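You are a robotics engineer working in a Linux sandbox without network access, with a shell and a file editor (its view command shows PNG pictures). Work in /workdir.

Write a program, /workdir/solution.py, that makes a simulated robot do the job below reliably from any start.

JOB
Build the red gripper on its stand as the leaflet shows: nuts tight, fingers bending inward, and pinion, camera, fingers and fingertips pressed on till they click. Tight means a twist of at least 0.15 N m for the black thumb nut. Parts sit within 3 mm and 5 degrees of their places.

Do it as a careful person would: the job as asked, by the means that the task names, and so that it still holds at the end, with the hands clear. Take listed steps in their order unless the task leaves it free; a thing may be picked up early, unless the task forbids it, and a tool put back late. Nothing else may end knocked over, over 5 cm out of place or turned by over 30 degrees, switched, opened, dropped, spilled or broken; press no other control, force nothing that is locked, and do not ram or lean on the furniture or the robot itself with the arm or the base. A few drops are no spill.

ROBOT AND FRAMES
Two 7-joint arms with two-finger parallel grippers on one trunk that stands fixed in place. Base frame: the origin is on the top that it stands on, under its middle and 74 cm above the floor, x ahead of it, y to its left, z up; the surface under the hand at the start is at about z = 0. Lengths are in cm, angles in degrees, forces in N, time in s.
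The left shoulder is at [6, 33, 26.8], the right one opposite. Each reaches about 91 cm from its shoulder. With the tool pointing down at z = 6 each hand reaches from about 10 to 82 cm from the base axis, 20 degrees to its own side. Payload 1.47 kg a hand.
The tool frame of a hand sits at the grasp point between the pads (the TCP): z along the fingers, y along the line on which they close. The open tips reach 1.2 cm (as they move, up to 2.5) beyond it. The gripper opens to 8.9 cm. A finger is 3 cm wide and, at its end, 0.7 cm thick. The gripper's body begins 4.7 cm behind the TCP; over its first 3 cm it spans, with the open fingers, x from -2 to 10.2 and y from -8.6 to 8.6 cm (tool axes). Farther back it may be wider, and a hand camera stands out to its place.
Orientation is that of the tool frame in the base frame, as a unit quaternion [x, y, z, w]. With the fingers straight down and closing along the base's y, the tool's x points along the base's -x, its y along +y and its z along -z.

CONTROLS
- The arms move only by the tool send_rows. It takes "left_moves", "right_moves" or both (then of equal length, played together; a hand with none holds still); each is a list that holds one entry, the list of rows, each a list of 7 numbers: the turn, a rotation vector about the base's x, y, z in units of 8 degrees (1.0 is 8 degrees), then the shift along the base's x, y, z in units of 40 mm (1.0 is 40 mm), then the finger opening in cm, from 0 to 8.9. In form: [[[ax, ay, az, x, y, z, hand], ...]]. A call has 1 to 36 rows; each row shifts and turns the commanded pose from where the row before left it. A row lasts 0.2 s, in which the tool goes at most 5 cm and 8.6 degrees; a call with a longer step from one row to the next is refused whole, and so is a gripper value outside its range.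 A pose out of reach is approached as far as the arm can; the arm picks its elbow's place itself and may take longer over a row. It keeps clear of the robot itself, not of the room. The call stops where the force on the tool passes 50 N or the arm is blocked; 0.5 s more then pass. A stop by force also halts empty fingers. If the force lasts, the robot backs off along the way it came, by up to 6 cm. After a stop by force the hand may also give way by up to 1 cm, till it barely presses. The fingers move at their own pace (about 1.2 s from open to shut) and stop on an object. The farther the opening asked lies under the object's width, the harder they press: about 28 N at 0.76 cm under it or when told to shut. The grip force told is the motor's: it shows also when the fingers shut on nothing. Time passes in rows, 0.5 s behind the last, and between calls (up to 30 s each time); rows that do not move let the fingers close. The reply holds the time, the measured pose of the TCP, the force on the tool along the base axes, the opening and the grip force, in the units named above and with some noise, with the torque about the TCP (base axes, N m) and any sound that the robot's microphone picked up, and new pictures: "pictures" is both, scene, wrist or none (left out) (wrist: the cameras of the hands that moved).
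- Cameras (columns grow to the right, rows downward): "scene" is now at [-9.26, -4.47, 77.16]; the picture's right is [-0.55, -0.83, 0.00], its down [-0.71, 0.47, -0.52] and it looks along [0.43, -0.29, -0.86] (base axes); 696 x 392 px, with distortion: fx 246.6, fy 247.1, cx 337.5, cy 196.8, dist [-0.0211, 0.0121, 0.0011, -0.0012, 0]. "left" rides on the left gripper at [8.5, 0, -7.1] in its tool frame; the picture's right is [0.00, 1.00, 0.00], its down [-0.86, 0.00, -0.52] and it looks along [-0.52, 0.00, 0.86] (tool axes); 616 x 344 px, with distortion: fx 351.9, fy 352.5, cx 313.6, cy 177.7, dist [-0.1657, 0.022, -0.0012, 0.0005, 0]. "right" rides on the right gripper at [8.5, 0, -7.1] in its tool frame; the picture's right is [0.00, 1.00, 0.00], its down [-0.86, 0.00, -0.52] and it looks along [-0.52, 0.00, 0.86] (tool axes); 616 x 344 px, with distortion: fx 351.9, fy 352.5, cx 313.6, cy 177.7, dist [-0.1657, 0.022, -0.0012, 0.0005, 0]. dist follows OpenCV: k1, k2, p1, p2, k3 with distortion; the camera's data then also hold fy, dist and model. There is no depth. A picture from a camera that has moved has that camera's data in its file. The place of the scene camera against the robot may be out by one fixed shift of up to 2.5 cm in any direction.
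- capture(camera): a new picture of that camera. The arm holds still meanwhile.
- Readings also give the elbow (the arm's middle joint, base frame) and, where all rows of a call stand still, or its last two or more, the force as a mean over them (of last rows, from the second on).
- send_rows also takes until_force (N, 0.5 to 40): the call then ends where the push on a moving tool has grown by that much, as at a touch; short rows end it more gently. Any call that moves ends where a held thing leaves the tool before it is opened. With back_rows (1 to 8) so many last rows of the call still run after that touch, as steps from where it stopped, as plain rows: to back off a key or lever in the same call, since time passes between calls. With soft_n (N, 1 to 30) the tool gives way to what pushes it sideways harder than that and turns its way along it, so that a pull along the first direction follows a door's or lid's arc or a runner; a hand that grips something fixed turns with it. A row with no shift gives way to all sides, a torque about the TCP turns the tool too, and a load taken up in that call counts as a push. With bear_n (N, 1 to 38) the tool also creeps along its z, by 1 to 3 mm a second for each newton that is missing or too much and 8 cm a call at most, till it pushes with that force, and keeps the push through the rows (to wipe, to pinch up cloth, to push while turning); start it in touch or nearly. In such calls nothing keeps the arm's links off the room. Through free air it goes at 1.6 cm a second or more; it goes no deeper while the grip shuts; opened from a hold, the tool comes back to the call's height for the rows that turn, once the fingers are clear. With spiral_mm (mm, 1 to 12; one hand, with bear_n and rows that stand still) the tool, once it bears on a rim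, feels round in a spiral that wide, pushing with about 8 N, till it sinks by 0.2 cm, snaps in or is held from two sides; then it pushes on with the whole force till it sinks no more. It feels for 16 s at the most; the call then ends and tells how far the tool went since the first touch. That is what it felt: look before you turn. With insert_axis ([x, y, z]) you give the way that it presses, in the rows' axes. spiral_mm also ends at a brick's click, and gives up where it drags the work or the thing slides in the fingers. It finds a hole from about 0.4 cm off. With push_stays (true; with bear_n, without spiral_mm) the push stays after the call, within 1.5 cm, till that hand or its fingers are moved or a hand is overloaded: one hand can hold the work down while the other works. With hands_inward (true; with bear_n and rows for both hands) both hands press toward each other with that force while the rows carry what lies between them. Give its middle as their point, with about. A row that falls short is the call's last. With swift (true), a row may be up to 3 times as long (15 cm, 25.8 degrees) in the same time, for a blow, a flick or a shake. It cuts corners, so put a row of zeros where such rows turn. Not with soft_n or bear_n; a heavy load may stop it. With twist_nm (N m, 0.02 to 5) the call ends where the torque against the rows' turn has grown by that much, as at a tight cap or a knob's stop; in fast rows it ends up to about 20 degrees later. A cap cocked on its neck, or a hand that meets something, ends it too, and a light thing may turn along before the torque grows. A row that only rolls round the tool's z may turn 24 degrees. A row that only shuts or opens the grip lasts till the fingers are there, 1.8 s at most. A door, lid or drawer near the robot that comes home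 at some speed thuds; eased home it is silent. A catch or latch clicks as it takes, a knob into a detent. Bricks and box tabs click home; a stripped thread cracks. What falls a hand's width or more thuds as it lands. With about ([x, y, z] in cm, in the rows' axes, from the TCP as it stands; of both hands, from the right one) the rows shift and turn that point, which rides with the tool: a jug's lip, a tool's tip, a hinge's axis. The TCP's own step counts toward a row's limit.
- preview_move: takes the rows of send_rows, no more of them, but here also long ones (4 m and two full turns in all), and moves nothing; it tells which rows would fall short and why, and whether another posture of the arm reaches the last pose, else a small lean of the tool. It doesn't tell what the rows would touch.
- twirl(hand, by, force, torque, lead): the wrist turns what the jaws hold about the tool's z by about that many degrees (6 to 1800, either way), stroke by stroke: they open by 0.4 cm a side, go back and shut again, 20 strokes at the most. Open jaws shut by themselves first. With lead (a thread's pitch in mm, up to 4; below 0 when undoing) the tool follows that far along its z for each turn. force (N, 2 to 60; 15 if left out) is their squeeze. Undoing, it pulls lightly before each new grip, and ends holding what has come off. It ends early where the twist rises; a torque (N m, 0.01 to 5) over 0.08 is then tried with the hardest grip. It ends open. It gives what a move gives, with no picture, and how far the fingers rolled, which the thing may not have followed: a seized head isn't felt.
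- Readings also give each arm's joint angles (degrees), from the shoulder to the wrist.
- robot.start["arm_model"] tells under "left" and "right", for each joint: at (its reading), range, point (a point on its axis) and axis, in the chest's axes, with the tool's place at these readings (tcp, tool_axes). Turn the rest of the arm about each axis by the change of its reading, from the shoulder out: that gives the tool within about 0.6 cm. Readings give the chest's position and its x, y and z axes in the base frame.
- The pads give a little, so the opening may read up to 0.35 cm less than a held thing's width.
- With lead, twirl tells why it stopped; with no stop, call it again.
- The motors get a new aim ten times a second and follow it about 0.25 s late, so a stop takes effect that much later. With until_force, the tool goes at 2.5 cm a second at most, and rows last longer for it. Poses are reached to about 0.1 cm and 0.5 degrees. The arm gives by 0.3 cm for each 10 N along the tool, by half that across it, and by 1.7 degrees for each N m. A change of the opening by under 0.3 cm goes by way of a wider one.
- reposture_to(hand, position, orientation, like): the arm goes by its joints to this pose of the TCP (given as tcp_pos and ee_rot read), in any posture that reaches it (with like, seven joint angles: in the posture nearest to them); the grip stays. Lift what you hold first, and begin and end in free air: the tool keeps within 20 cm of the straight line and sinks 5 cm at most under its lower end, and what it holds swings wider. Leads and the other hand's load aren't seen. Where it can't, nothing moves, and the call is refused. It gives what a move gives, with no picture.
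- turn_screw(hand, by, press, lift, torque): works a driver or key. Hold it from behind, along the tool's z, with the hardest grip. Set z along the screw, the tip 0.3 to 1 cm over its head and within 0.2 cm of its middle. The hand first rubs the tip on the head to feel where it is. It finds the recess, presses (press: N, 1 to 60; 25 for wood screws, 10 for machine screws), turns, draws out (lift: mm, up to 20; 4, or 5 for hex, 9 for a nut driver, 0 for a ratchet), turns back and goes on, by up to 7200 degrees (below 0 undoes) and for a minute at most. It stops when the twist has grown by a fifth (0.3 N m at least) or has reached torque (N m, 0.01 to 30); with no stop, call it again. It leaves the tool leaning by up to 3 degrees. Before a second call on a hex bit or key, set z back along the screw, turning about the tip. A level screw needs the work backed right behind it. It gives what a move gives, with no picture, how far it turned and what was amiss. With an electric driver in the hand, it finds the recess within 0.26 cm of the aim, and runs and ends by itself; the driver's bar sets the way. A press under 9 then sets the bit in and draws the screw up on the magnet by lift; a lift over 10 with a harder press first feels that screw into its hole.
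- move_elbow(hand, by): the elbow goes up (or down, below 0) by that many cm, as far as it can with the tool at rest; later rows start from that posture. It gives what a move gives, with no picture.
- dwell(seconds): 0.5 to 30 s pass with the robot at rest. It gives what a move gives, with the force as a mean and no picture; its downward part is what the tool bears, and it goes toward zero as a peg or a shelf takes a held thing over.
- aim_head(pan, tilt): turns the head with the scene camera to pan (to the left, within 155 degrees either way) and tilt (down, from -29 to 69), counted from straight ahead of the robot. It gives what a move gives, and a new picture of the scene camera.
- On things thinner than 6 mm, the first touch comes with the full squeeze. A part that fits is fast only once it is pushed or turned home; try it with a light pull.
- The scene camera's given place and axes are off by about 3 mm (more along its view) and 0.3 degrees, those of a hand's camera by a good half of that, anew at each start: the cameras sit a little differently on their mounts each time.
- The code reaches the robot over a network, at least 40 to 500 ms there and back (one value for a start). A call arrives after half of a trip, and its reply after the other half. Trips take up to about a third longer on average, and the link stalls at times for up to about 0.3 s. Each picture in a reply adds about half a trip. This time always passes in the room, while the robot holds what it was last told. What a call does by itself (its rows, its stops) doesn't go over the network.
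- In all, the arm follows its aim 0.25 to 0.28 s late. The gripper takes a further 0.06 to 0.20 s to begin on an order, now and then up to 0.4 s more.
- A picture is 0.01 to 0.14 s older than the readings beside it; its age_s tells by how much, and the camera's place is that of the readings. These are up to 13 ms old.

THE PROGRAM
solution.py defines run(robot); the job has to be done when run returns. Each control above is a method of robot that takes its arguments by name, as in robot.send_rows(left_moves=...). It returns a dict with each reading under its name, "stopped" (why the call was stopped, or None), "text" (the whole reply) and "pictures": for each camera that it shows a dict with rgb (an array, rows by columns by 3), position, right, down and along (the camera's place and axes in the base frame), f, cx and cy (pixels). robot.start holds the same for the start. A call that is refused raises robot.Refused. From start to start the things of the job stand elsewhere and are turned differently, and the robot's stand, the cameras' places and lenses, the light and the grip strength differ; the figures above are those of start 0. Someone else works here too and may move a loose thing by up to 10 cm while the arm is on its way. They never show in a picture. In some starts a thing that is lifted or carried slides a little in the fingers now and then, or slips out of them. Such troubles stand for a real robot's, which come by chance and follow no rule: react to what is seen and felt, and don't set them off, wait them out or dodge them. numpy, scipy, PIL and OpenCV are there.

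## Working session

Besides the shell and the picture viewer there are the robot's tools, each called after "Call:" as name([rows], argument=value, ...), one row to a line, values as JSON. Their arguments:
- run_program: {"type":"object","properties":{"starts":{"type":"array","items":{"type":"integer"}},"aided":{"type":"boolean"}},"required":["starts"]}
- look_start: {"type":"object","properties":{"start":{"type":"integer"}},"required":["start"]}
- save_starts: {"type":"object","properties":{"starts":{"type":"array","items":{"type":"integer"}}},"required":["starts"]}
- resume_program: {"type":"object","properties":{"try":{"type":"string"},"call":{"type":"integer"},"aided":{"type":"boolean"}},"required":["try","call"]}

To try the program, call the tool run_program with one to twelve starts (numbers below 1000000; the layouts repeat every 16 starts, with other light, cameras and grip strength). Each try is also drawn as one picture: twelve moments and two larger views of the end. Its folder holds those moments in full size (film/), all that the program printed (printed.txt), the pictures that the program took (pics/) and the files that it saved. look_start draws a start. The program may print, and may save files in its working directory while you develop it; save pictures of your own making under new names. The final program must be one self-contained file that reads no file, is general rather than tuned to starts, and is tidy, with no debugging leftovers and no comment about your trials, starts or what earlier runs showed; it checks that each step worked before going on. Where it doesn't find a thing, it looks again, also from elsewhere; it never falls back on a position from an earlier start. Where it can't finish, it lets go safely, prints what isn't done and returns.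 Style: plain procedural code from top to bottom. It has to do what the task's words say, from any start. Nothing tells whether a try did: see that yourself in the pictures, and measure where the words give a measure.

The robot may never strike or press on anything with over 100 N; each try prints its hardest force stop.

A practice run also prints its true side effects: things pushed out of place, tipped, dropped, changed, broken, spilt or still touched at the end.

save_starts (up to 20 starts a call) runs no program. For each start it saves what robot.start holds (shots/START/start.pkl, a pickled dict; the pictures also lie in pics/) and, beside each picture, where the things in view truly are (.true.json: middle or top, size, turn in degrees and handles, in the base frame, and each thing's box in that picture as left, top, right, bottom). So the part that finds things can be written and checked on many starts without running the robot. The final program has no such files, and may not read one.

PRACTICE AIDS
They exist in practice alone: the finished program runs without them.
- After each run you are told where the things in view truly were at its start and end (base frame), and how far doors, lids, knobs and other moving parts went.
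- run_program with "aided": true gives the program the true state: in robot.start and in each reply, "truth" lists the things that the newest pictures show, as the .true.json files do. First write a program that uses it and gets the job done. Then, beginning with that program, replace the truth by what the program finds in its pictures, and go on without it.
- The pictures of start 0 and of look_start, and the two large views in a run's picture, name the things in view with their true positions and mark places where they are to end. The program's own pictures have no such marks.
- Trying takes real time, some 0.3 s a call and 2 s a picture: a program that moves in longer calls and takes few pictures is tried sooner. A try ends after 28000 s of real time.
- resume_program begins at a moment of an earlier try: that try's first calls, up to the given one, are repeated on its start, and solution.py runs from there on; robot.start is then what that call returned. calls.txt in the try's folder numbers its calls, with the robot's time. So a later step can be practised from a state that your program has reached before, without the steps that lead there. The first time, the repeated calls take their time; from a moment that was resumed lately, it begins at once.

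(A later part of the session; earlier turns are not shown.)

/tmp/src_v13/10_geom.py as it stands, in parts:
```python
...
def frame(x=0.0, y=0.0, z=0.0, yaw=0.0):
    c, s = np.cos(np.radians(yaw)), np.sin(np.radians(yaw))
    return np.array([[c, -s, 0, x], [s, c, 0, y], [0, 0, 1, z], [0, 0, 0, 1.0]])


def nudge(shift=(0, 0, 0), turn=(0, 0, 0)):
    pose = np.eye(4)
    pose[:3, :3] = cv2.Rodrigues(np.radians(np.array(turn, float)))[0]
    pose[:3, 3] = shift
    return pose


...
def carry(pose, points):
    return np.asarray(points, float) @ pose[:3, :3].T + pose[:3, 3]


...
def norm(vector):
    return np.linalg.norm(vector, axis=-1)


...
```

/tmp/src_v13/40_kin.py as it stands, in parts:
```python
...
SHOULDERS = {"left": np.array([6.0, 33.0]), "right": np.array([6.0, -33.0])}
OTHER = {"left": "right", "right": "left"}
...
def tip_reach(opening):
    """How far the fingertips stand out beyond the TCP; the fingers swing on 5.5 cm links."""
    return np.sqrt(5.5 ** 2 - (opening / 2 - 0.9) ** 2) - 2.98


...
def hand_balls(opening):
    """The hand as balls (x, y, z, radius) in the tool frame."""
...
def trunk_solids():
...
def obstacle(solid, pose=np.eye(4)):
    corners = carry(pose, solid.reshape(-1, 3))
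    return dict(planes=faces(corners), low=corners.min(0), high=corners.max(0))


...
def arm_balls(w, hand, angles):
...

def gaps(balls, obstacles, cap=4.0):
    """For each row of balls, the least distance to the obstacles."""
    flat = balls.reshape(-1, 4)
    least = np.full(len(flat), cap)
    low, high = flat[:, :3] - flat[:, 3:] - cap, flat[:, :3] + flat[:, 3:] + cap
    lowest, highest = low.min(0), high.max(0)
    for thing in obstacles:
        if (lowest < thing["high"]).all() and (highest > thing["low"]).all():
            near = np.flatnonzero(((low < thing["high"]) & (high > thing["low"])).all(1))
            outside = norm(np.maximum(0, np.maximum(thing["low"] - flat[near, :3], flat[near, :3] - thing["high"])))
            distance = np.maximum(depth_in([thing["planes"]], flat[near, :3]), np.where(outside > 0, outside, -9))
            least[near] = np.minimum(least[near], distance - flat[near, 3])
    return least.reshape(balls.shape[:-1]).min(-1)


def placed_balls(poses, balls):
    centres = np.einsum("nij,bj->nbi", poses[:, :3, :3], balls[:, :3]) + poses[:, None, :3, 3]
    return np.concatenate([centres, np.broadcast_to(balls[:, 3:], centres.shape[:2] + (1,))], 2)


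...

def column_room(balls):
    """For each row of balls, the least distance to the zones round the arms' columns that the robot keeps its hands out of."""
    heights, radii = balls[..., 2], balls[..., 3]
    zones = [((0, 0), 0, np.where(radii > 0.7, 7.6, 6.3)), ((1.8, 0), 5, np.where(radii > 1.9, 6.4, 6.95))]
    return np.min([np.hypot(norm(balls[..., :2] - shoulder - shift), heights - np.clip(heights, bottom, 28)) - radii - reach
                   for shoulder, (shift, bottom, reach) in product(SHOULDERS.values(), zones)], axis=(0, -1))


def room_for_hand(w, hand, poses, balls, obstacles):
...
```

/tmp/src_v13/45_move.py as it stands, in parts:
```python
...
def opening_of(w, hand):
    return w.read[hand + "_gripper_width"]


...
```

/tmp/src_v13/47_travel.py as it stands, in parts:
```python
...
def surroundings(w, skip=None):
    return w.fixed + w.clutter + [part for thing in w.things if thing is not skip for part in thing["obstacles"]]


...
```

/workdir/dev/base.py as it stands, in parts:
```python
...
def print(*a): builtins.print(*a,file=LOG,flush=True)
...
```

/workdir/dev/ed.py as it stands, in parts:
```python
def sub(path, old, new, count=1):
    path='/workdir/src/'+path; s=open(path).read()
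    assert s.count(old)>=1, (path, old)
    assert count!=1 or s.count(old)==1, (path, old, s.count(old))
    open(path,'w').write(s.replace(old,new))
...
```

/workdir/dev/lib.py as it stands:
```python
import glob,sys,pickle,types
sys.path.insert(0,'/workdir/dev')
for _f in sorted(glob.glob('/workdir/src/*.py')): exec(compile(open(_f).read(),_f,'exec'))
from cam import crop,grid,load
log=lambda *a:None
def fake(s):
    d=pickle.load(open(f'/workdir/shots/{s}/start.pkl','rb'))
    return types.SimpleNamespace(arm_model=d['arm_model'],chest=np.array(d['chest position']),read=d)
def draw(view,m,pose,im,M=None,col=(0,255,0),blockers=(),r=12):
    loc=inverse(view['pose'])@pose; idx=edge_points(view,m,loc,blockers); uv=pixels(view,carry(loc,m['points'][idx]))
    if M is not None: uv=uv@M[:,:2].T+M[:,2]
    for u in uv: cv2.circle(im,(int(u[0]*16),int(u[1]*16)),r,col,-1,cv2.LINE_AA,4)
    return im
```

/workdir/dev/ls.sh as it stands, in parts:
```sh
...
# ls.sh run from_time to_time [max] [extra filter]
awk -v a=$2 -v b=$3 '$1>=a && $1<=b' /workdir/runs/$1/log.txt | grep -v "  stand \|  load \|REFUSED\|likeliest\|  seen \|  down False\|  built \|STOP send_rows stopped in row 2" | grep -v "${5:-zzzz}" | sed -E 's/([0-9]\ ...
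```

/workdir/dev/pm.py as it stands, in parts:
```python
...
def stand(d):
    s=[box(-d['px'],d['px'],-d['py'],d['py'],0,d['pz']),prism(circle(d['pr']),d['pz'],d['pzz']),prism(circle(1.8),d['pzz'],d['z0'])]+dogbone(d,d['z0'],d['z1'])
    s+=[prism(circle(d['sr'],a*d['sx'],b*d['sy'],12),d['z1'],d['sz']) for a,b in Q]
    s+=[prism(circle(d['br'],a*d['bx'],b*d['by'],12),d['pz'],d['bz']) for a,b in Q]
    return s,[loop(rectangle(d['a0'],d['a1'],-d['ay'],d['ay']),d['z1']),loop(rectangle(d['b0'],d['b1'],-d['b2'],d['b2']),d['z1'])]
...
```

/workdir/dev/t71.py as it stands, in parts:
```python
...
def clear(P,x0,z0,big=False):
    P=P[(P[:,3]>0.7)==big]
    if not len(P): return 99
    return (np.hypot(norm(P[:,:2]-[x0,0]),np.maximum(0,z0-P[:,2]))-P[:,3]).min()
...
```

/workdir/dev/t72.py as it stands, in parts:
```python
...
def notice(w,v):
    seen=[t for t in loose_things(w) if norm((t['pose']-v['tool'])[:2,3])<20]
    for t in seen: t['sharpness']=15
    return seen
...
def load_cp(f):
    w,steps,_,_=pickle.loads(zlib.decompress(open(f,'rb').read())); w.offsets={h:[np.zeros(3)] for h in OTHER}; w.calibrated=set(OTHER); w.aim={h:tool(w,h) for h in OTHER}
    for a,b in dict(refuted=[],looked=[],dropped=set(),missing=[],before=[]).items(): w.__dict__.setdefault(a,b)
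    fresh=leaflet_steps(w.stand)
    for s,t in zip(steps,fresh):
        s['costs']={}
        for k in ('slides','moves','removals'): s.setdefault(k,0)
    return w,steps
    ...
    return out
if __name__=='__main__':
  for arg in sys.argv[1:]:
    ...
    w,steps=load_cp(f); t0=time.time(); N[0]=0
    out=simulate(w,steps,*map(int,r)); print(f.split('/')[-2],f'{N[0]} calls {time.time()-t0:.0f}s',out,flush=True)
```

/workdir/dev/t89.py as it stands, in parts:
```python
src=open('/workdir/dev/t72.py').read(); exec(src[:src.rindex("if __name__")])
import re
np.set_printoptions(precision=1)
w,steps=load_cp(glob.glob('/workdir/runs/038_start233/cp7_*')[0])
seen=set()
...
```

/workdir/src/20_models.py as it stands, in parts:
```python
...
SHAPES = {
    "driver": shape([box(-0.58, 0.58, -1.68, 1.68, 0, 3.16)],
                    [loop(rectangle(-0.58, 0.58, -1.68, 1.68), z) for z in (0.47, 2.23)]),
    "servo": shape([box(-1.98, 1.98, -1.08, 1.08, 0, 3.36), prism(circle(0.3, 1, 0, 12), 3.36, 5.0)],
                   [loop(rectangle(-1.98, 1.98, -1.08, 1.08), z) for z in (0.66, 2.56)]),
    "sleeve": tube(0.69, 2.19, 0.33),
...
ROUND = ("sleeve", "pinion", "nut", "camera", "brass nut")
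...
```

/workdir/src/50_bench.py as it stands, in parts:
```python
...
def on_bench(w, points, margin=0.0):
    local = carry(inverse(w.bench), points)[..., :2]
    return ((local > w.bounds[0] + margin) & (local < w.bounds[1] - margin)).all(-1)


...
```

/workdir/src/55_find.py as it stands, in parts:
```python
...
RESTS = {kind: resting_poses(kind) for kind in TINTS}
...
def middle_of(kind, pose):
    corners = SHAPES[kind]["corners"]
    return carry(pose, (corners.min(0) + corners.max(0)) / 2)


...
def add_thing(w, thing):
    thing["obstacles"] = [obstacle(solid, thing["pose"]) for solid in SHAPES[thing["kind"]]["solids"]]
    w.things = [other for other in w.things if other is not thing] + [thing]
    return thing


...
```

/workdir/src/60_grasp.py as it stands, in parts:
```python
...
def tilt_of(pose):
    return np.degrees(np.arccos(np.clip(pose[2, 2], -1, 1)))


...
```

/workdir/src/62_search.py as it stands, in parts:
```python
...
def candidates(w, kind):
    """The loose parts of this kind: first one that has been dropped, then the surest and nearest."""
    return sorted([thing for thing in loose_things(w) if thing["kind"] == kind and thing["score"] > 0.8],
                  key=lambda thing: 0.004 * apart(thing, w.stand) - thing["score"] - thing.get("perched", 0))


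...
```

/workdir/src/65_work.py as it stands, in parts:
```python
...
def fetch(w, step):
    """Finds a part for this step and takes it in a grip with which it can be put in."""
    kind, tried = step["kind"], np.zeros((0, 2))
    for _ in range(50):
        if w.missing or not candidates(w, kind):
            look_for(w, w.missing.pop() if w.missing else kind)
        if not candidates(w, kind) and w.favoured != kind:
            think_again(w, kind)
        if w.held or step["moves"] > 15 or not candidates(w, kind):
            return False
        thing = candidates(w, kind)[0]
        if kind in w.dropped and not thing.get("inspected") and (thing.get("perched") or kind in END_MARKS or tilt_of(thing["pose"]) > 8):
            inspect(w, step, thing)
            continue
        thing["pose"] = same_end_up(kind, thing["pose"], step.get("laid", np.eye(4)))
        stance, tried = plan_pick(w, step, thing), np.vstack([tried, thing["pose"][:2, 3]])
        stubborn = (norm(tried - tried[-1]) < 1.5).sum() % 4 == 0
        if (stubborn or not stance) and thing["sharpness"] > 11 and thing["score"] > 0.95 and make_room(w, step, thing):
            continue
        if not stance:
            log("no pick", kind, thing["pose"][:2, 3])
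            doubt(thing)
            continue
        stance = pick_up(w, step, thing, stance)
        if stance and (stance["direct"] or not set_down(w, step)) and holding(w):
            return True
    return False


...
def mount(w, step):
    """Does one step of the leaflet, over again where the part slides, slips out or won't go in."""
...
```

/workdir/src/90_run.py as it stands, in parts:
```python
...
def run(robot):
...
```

```bash
cd /workdir && cat > /tmp/a.py <<'E'
src=open('/workdir/dev/t72.py').read(); exec(src[:src.rindex("if __name__")])
import re
np.set_printoptions(precision=2)
w,steps=load_cp(glob.glob('/workdir/runs/038_start233/cp7_*')[0])
a=np.array([134.1, -7.4, -1.2, 170.1, -89.0, 42.5, -114.7]); poses,balls=arm_balls(w,'right',a); B=hand_balls(0); hb=placed_balls(poses,B)[0]
print(poses[0])
for i,s in enumerate(trunk_solids()[:7]):
    g=gaps(hb[:,None],[obstacle(s)],9.); k=np.argsort(g)[:3]; print(i,[(g[j].round(2),B[j],hb[j,:3]) for j in k])
# least room to the mast over all poses reached in runs
mast=[obstacle(s) for s in trunk_solids()[:7]]; out=[]
for f in sorted(glob.glob('/workdir/runs/03[168]*/texts.txt')):
    for l in open(f):
        if 'send_rows' not in l[:16]: continue
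        for h in OTHER:
            m=re.search(h+r'_tcp_pos: (\[[^\]]*\]).*?'+h+r'_ee_rot: (\[[^\]]*\]).*?'+h+r'_gripper_width: ([\d.]+)',l)
            p=np.array(eval(m[1]))
            if norm(p[:2])<14 and p[2]<8:
                P=np.eye(4); P[:3,:3]=Rotation.from_quat(eval(m[2])).as_matrix(); P[:3,3]=p; B=hand_balls(float(m[3])); g=gaps(placed_balls(P[None],B)[0][:,None],mast,9.)
                out.append((g.min().round(2),f.split('/')[-2],B[g.argmin()].round(1).tolist(),'body' in l))
for o in sorted(out)[:200:5]: print(o)
E
python3 /tmp/a.py
```

```text
[[ 0.87 -0.36  0.35 -3.48]
 [-0.5  -0.61  0.61 -6.63]
 [-0.   -0.7  -0.71  3.77]
 [ 0.    0.    0.    1.  ]]
0 [(np.float64(0.55), array([ 0.  , -0.32,  2.13,  0.32]), array([-2.62, -5.14,  2.49])), (np.float64(0.58), array([ 0.62, -0.32,  2.13,  0.32]), array([-2.09, -5.45,  2.49])), (np.float64(0.59), array([-0.62, -0.32,  2.13,  0.32]), array([-3.16, -4.83,  2.49]))]
1 [(np.float64(2.9), array([-0.35, -0.6 ,  0.95,  0.6 ]), array([-3.24, -5.51,  3.52])), (np.float64(3.16), array([ 0.35, -0.6 ,  0.95,  0.6 ]), array([-2.63, -5.86,  3.52])), (np.float64(3.33), array([-1.25, -0.32,  1.55,  0.32]), array([-3.91, -4.86,  2.9 ]))]
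2 [(np.float64(2.74), array([ 0.  , -4.4 , -4.1 ,  0.95]), array([-3.35, -6.44,  9.78])), (np.float64(3.05), array([ 0.  , -3.41, -3.46,  0.95]), array([-3.48, -6.65,  8.63])), (np.float64(3.2), array([-0.9 , -4.  , -6.  ,  1.45]), array([-4.94, -7.4 , 10.85]))]
3 [(np.float64(3.15), array([-0.9 , -4.  , -6.  ,  1.45]), array([-4.94, -7.4 , 10.85])), (np.float64(3.34), array([-0.75, -1.  , -1.95,  0.85]), array([-4.46, -6.84,  5.86])), (np.float64(3.43), array([-1.25, -0.32, -0.75,  0.32]), array([-4.72, -6.27,  4.53]))]
4 [(np.float64(4.33), array([ 0.  , -4.4 , -4.1 ,  0.95]), array([-3.35, -6.44,  9.78])), (np.float64(4.64), array([ 0.  , -3.41, -3.46,  0.95]), array([-3.48, -6.65,  8.63])), (np.float64(4.96), array([ 0.  , -2.42, -2.81,  0.95]), array([-3.61, -6.87,  7.47]))]
5 [(np.float64(9.0), array([-1.25,  0.32,  2.13,  0.32]), array([-3.93, -4.9 ,  2.04])), (np.float64(9.0), array([-1.25,  0.32,  1.55,  0.32]), array([-4.14, -5.26,  2.45])), (np.float64(9.0), array([-1.25,  0.32,  0.85,  0.32]), array([-4.38, -5.68,  2.95]))]
6 [(np.float64(9.0), array([-1.25,  0.32,  2.13,  0.32]), array([-3.93, -4.9 ,  2.04])), (np.float64(9.0), array([-1.25,  0.32,  1.55,  0.32]), array([-4.14, -5.26,  2.45])), (np.float64(9.0), array([-1.25,  0.32,  0.85,  0.32]), array([-4.38, -5.68,  2.95]))]
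(np.float64(0.36), '031_start209', [-4.2, 0.0, -9.0, 2.0], False)
(np.float64(0.49), '038_start233', [0.0, -0.3, 2.1, 0.3], True)
(np.float64(0.51), '038_start238', [-0.9, 4.0, -6.0, 1.4], False)
(np.float64(0.54), '038_start233', [0.0, -0.3, 2.1, 0.3], True)
(np.float64(0.56), '038_start233', [0.0, -0.3, 2.1, 0.3], True)
(np.float64(0.59), '038_start233', [0.0, -0.3, 2.1, 0.3], True)
(np.float64(0.66), '031_start213', [0.2, -1.8, -8.5, 3.8], False)
(np.float64(0.72), '036_start230', [-1.2, -1.8, 2.2, 0.3], False)
(np.float64(0.88), '036_start222', [2.2, -4.0, -6.0, 1.4], False)
(np.float64(0.99), '038_start235', [-4.2, 0.0, -9.0, 2.0], False)
(np.float64(1.58), '036_start223', [-0.8, 2.0, -1.9, 0.8], False)
(np.float64(2.24), '036_start223', [0.0, 6.0, -4.8, 1.0], False)
(np.float64(2.65), '036_start223', [0.0, 5.3, -4.4, 1.0], False)
(np.float64(3.81), '036_start229', [-4.2, 0.0, -9.0, 2.0], False)
(np.float64(3.85), '038_start233', [0.6, -0.3, 2.1, 0.3], False)
(np.float64(3.91), '038_start233', [0.6, -0.3, 2.1, 0.3], False)
(np.float64(4.52), '038_start233', [0.6, -0.3, 2.1, 0.3], False)
(np.float64(4.56), '038_start233', [0.6, -0.3, 2.1, 0.3], False)
```

```bash
cd /workdir && cat > /tmp/e.py <<'E'
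exec(open('/workdir/dev/ed.py').read())
sub('40_kin.py','''def column_room(balls):
    """For each row of balls, the least distance to the zones round the arms' columns that the robot keeps its hands out of."""
    heights, radii = balls[..., 2], balls[..., 3]
    zones = [((0, 0), 0, np.where(radii > 0.7, 7.6, 6.3)), ((1.8, 0), 5, np.where(radii > 1.9, 6.4, 6.95))]
    return np.min([np.hypot(norm(balls[..., :2] - shoulder - shift), heights - np.clip(heights, bottom, 28)) - radii - reach
                   for shoulder, (shift, bottom, reach) in product(SHOULDERS.values(), zones)], axis=(0, -1))
''','''def column_room(balls):
    """For each row of balls, the least distance to the zones round its columns that the robot keeps its hands out of."""
    heights, radii, zones = balls[..., 2], balls[..., 3], [((0, 0), 0, 0.3, 0)]
    for shoulder in SHOULDERS.values():
        zones += [(shoulder, 0, 28, np.where(radii > 0.7, 7.6, 6.3)), (shoulder + (1.8, 0), 5, 28, np.where(radii > 1.9, 6.4, 6.95))]
    distances = [np.hypot(norm(balls[..., :2] - axis), heights - np.clip(heights, bottom, top)) - reach for axis, bottom, top, reach in zones]
    return (np.min(distances, axis=0) - radii).min(-1)
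''')
sub('40_kin.py','[((0, 0), 0, 0.3, 0)]','[((0, 0), 0, 3, 5.5)]')
E
python3 /tmp/e.py; cat > dev/t88.py <<'E'
# offline: a dropped part lying against something; can the planner get it?  t88.py seed count [obstacles]
src=open('/workdir/dev/t72.py').read(); exec(src[:src.rindex("if __name__")])
def kept_out(w,h,p): return column_room(placed_balls(p[None],hand_balls(opening_of(w,h))))[0]<-0.1
def inspect(w,step,t): t['inspected']=True
def sight_perched(w,v,t): return True
def think_again(w,k): pass
def look_for(w,kind):
    for t in w.refuted:
        if t['kind']==kind and not candidates(w,kind):
            OUT.append('refound'); t.update(score=1.3,perched=False,sharpness=15,inspected=True); add_thing(w,t); w.refuted=[]; return True
    OUT.append('LOOKFOR'); return False
_push_out=push_out
def push_out(w,t,s):
    _push_out(w,t,s); t['sharpness']=15
STEPS={'driver':0,'servo':1,'sleeve':5,'deck':6,'pinion':7,'slider':9,'cover':10,'nut':14,'camera':15,'finger':17,'fingertip':19}
KINDS=['driver','servo']+['sleeve']*4+['deck','pinion','slider','slider','cover']+['nut']*4+['camera']+['finger','fingertip']*2
RUNS=sorted(r for r in glob.glob('/workdir/runs/03[68]_*') if glob.glob(r+'/cp19_*'))
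def case(seed,whats):
    dice=np.random.default_rng(seed); kind=dice.choice(KINDS); run=dice.choice(RUNS); what=whats[seed%len(whats)]
    w,steps=load_cp(glob.glob(f'{run}/cp{STEPS[kind]}_*')[0]); step=steps[STEPS[kind]]; w.shunned=[]; w.favoured=None
    w.things=[t for t in w.things if t.get('built') or t['kind']!=kind]; w.dropped={kind}; w.wanted=[kind]
    S=w.stand['pose'][:3,3]; rests=RESTS[kind]
    for _ in range(200):
        rest=rests[dice.integers(len(rests))]; yaw=dice.uniform(0,360)
        if what=='leaflet':
            way=w.bench[:3,1]; start=S+w.bench[:3,0]*dice.uniform(-20,20)+way*12
        else:
            goal={'mast':np.zeros(3),'stand':S,'column':np.r_[min(SHOULDERS.values(),key=lambda s:norm(s-S[:2])),0]}[what]
            a=np.degrees(np.arctan2(*(S-goal)[1::-1]))+dice.uniform(-100,100) if what!='stand' else dice.uniform(0,360)
            way=-frame(yaw=a)[:3,0]; start=goal-way*18
        if kind in ROUND and abs(rest[2,2])<.7:
            ax=rest[:2,2]; yaw=np.degrees(np.arctan2(way[1],way[0])-np.arctan2(ax[1],ax[0]))+90+dice.normal()*12+180*dice.integers(2)
        P=frame(yaw=yaw)@rest; P=nudge((start-middle_of(kind,P))*[1,1,0])@P; want=dice.choice([0.02,0.02,0.4,0.9])
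        pts=carry(P,SHAPES[kind]['points']); hard=w.fixed+w.stand['obstacles']
        path=np.array([np.c_[pts+d*way,np.zeros(len(pts))] for d in np.arange(0,20,.05)]); g=gaps(path,hard)
        if g[0]<1 or not (g<want).any(): continue
        d=(g<want).argmax()-1; P=nudge(way*d*.05)@P
        if gaps(path[d:d+1],surroundings(w))[0]<0 or not on_bench(w,P[:3,3],2): continue
        break
    else: return None
    t=add_thing(w,dict(kind=kind,pose=P,score=1.3,scores={},merit=9,sharpness=12,perched=True,inspected=True))
    return w,step,t,f"{seed} {run[-3:]} {what} {kind} {middle_of(kind,P)[:2].round(1)} tilt {tilt_of(P):.0f} gap {want}"
if __name__=='__main__':
  whats=sys.argv[3].split(',') if len(sys.argv)>3 else ['mast','column','leaflet','stand']
  for seed in range(int(sys.argv[1]),int(sys.argv[1])+int(sys.argv[2])):
    c=case(seed,whats)
    if not c: continue
    w,step,t,name=c; OUT.clear(); t0=time.time(); ok=mount(w,step)
    print('ok  ' if ok else 'FAIL',name,f'{time.time()-t0:.0f}s',' '.join(o.replace(':'+t['kind'],'') for o in OUT)[:130],flush=True)
E
(timeout 570 python3 dev/t88.py 0 60 > /tmp/h1.txt 2>&1 & timeout 570 python3 dev/t88.py 60 60 > /tmp/h2.txt 2>&1; wait); cat /tmp/h1.txt /tmp/h2.txt | awk '{print $1,$4}' | sort | uniq -c; grep -h FAIL /tmp/h[12].txt; tail -3 /tmp/h1.txt
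```

```text
     12 FAIL column
     10 FAIL leaflet
     15 FAIL mast
      6 FAIL stand
     13 ok column
     14 ok leaflet
     10 ok mast
     18 ok stand
FAIL 0 234 mast fingertip [ 2.3 -5.6] tilt 90 gap 0.02 11s no way:right no way:right no way:right set down LOOKFOR
FAIL 1 230 column slider [  4.  -23.7] tilt 98 gap 0.9 4s set down LOOKFOR
FAIL 6 230 leaflet slider [ 45.6 -22.9] tilt 125 gap 0.02 7s set down LOOKFOR
FAIL 9 239 column slider [14.8 36.1] tilt 156 gap 0.02 7s set down LOOKFOR
FAIL 10 243 leaflet camera [ 49.9 -14. ] tilt 90 gap 0.02 6s set down set down LOOKFOR
FAIL 12 225 mast nut [ 5.1 -4.6] tilt 180 gap 0.9 14s set down set down LOOKFOR
FAIL 14 238 leaflet sleeve [40.7 -7.6] tilt 90 gap 0.02 16s set down set down LOOKFOR
FAIL 16 231 mast cover [12.5 -0.4] tilt 180 gap 0.02 24s set down no way:left set down set down LOOKFOR
FAIL 19 228 stand nut [31.  19.6] tilt 90 gap 0.02 13s set down LOOKFOR
FAIL 22 227 leaflet camera [ 50.6 -34.2] tilt 124 gap 0.02 9s set down set down LOOKFOR
FAIL 24 226 mast pinion [5.8 2.5] tilt 90 gap 0.4 4s set down LOOKFOR
FAIL 25 223 column cover [12.3 20.6] tilt 180 gap 0.02 17s set down set down LOOKFOR
FAIL 26 229 leaflet fingertip [37.4 -4.3] tilt 90 gap 0.02 9s set down set down LOOKFOR
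FAIL 30 224 leaflet sleeve [ 49.8 -51.5] tilt 90 gap 0.02 6s set down set down LOOKFOR
FAIL 35 226 stand sleeve [36.   9.6] tilt 90 gap 0.4 9s set down set down LOOKFOR
FAIL 36 223 mast pinion [5.8 0.9] tilt 0 gap 0.02 26s no pick no pick LOOKFOR
FAIL 37 236 column sleeve [14.2 32.8] tilt 90 gap 0.9 13s no pick no pick LOOKFOR
FAIL 40 236 mast nut [ 2.6 -5.8] tilt 0 gap 0.4 10s no pick no pick LOOKFOR
FAIL 44 222 mast nut [-2.4  5.5] tilt 180 gap 0.02 13s no pick no pick LOOKFOR
FAIL 60 226 mast sleeve [-2.5  5.3] tilt 90 gap 0.02 6s no pick no pick LOOKFOR
FAIL 61 227 column slider [ 12.2 -24.5] tilt 98 gap 0.9 6s set down LOOKFOR
FAIL 62 234 leaflet slider [48.3  8.9] tilt 125 gap 0.4 6s set down LOOKFOR
FAIL 63 231 stand slider [17.4 15.6] tilt 156 gap 0.9 12s set down LOOKFOR
FAIL 64 240 mast cover [9.9 7.9] tilt 90 gap 0.9 6s set down LOOKFOR
FAIL 66 240 leaflet finger [ 47.  -53.1] tilt 115 gap 0.4 5s set down LOOKFOR
FAIL 67 228 stand camera [21.2 26.9] tilt 124 gap 0.4 12s set down set down LOOKFOR
FAIL 68 229 mast slider [5.2 7.1] tilt 125 gap 0.9 9s set down LOOKFOR
FAIL 70 227 leaflet nut [ 50.3 -46.6] tilt 90 gap 0.4 5s set down LOOKFOR
FAIL 76 238 mast nut [2.7 5.5] tilt 90 gap 0.02 9s set down LOOKFOR
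FAIL 85 220 column nut [11.2 27.5] tilt 180 gap 0.02 20s no pick no pick LOOKFOR
FAIL 88 224 mast cover [ 7.4 -2.8] tilt 180 gap 0.4 9s set down set down LOOKFOR
FAIL 89 231 column fingertip [ 0.1 26.5] tilt 90 gap 0.9 9s set down set down LOOKFOR
FAIL 91 225 stand nut [26.6 21.7] tilt 90 gap 0.02 12s set down LOOKFOR
FAIL 92 234 mast slider [ 7.6 -0.6] tilt 156 gap 0.02 11s set down LOOKFOR
FAIL 93 243 column fingertip [  3.7 -25.4] tilt 180 gap 0.4 7s set down set down LOOKFOR
FAIL 97 235 column sleeve [10.1 38.8] tilt 0 gap 0.02 14s no pick no pick LOOKFOR
FAIL 101 240 column deck [ 11.2 -28.5] tilt 94 gap 0.02 16s set down LOOKFOR
FAIL 104 238 mast nut [ 3.4 -4.9] tilt 90 gap 0.02 10s set down LOOKFOR
FAIL 105 234 column sleeve [11.9 28.9] tilt 90 gap 0.02 13s no pick no pick LOOKFOR
FAIL 108 239 mast driver [ 6.8 -0.1] tilt 180 gap 0.4 4s set down LOOKFOR
FAIL 109 230 column nut [ 13.  -35.7] tilt 90 gap 0.02 10s no pick no pick LOOKFOR
FAIL 110 240 leaflet nut [ 49.7 -48.3] tilt 62 gap 0.02 10s no pick no pick LOOKFOR
FAIL 111 223 stand slider [22.8  6.2] tilt 98 gap 0.02 13s set down LOOKFOR
ok   43 235 stand cover [24.4  6.8] tilt 90 gap 0.4 16s set down
FAIL 44 222 mast nut [-2.4  5.5] tilt 180 gap 0.02 13s no pick no pick LOOKFOR
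ok   45 231 column finger [14.9 37.3] tilt 95 gap 0.4 6s set down
```

```bash
cd /workdir && python3 - <<'E'
s=open('dev/t88.py').read()
old=s[s.index("def look_for(w,kind):"):s.index("_push_out=push_out")]
new='''_lose=lose; LOST=[]
def lose(w,t): LOST.append(t); _lose(w,t)
def look_for(w,kind):
    while LOST:
        t=LOST.pop(); OUT.append('refound'); t.update(score=1.3,sharpness=15,inspected=True,perched=True); add_thing(w,t); w.refuted=[]; return True
    OUT.append('LOOKFOR'); return False
'''
s=s.replace(old,new).replace("OUT.clear(); t0","OUT.clear(); LOST.clear(); t0")
s=s.replace("for seed in range(int(sys.argv[1]),int(sys.argv[1])+int(sys.argv[2])):","for seed in (map(int,sys.argv[1].split(',')) if ',' in sys.argv[1] else range(int(sys.argv[1]),int(sys.argv[1])+int(sys.argv[2]))):")
open('dev/t88.py','w').write(s)
E
sed -n '/^def pushes_on/,/^def goal_of/p' src/60_grasp.py | head -5; grep -n "column_room" src/*.py; grep -h "no pick" /tmp/h[12].txt
```

```text
def pushes_on(w, thing):
    """Tool poses from which the side of the shut fingers can push this part to where it has more room, each with the shoves that do."""
    corners, obstacles, pushes = carry(thing["pose"], SHAPES[thing["kind"]]["corners"]), surroundings(w, thing), []
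    middle, tip = middle_of(thing["kind"], thing["pose"]), tip_reach(0)
    for yaw in range(0, 360, 10):
src/40_kin.py:156:def column_room(balls):
src/40_kin.py:169:    least, big = np.minimum(gaps(placed, obstacles), column_room(placed)), placed[:, balls[:, 3] > 0.9]
src/60_grasp.py:266:        room = np.minimum(gap, column_room(path) - 2)[np.minimum.accumulate(gap) > min(0.3, gap[0] - 0.1)]
FAIL 36 223 mast pinion [5.8 0.9] tilt 0 gap 0.02 26s no pick no pick LOOKFOR
FAIL 37 236 column sleeve [14.2 32.8] tilt 90 gap 0.9 13s no pick no pick LOOKFOR
FAIL 40 236 mast nut [ 2.6 -5.8] tilt 0 gap 0.4 10s no pick no pick LOOKFOR
FAIL 44 222 mast nut [-2.4  5.5] tilt 180 gap 0.02 13s no pick no pick LOOKFOR
FAIL 60 226 mast sleeve [-2.5  5.3] tilt 90 gap 0.02 6s no pick no pick LOOKFOR
FAIL 85 220 column nut [11.2 27.5] tilt 180 gap 0.02 20s no pick no pick LOOKFOR
FAIL 97 235 column sleeve [10.1 38.8] tilt 0 gap 0.02 14s no pick no pick LOOKFOR
FAIL 105 234 column sleeve [11.9 28.9] tilt 90 gap 0.02 13s no pick no pick LOOKFOR
FAIL 109 230 column nut [ 13.  -35.7] tilt 90 gap 0.02 10s no pick no pick LOOKFOR
FAIL 110 240 leaflet nut [ 49.7 -48.3] tilt 62 gap 0.02 10s no pick no pick LOOKFOR
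```

```bash
cd /workdir; ls; wc -l src/*.py
```

```text
dev
pics
runs
shots
solution.py
src
start0
v
   138 src/10_geom.py
    79 src/20_models.py
   125 src/30_edges.py
   172 src/40_kin.py
    93 src/45_move.py
   142 src/47_travel.py
   105 src/50_bench.py
   448 src/55_find.py
   318 src/60_grasp.py
   214 src/61_astray.py
   113 src/62_search.py
   650 src/65_work.py
    85 src/90_run.py
  2682 total
```

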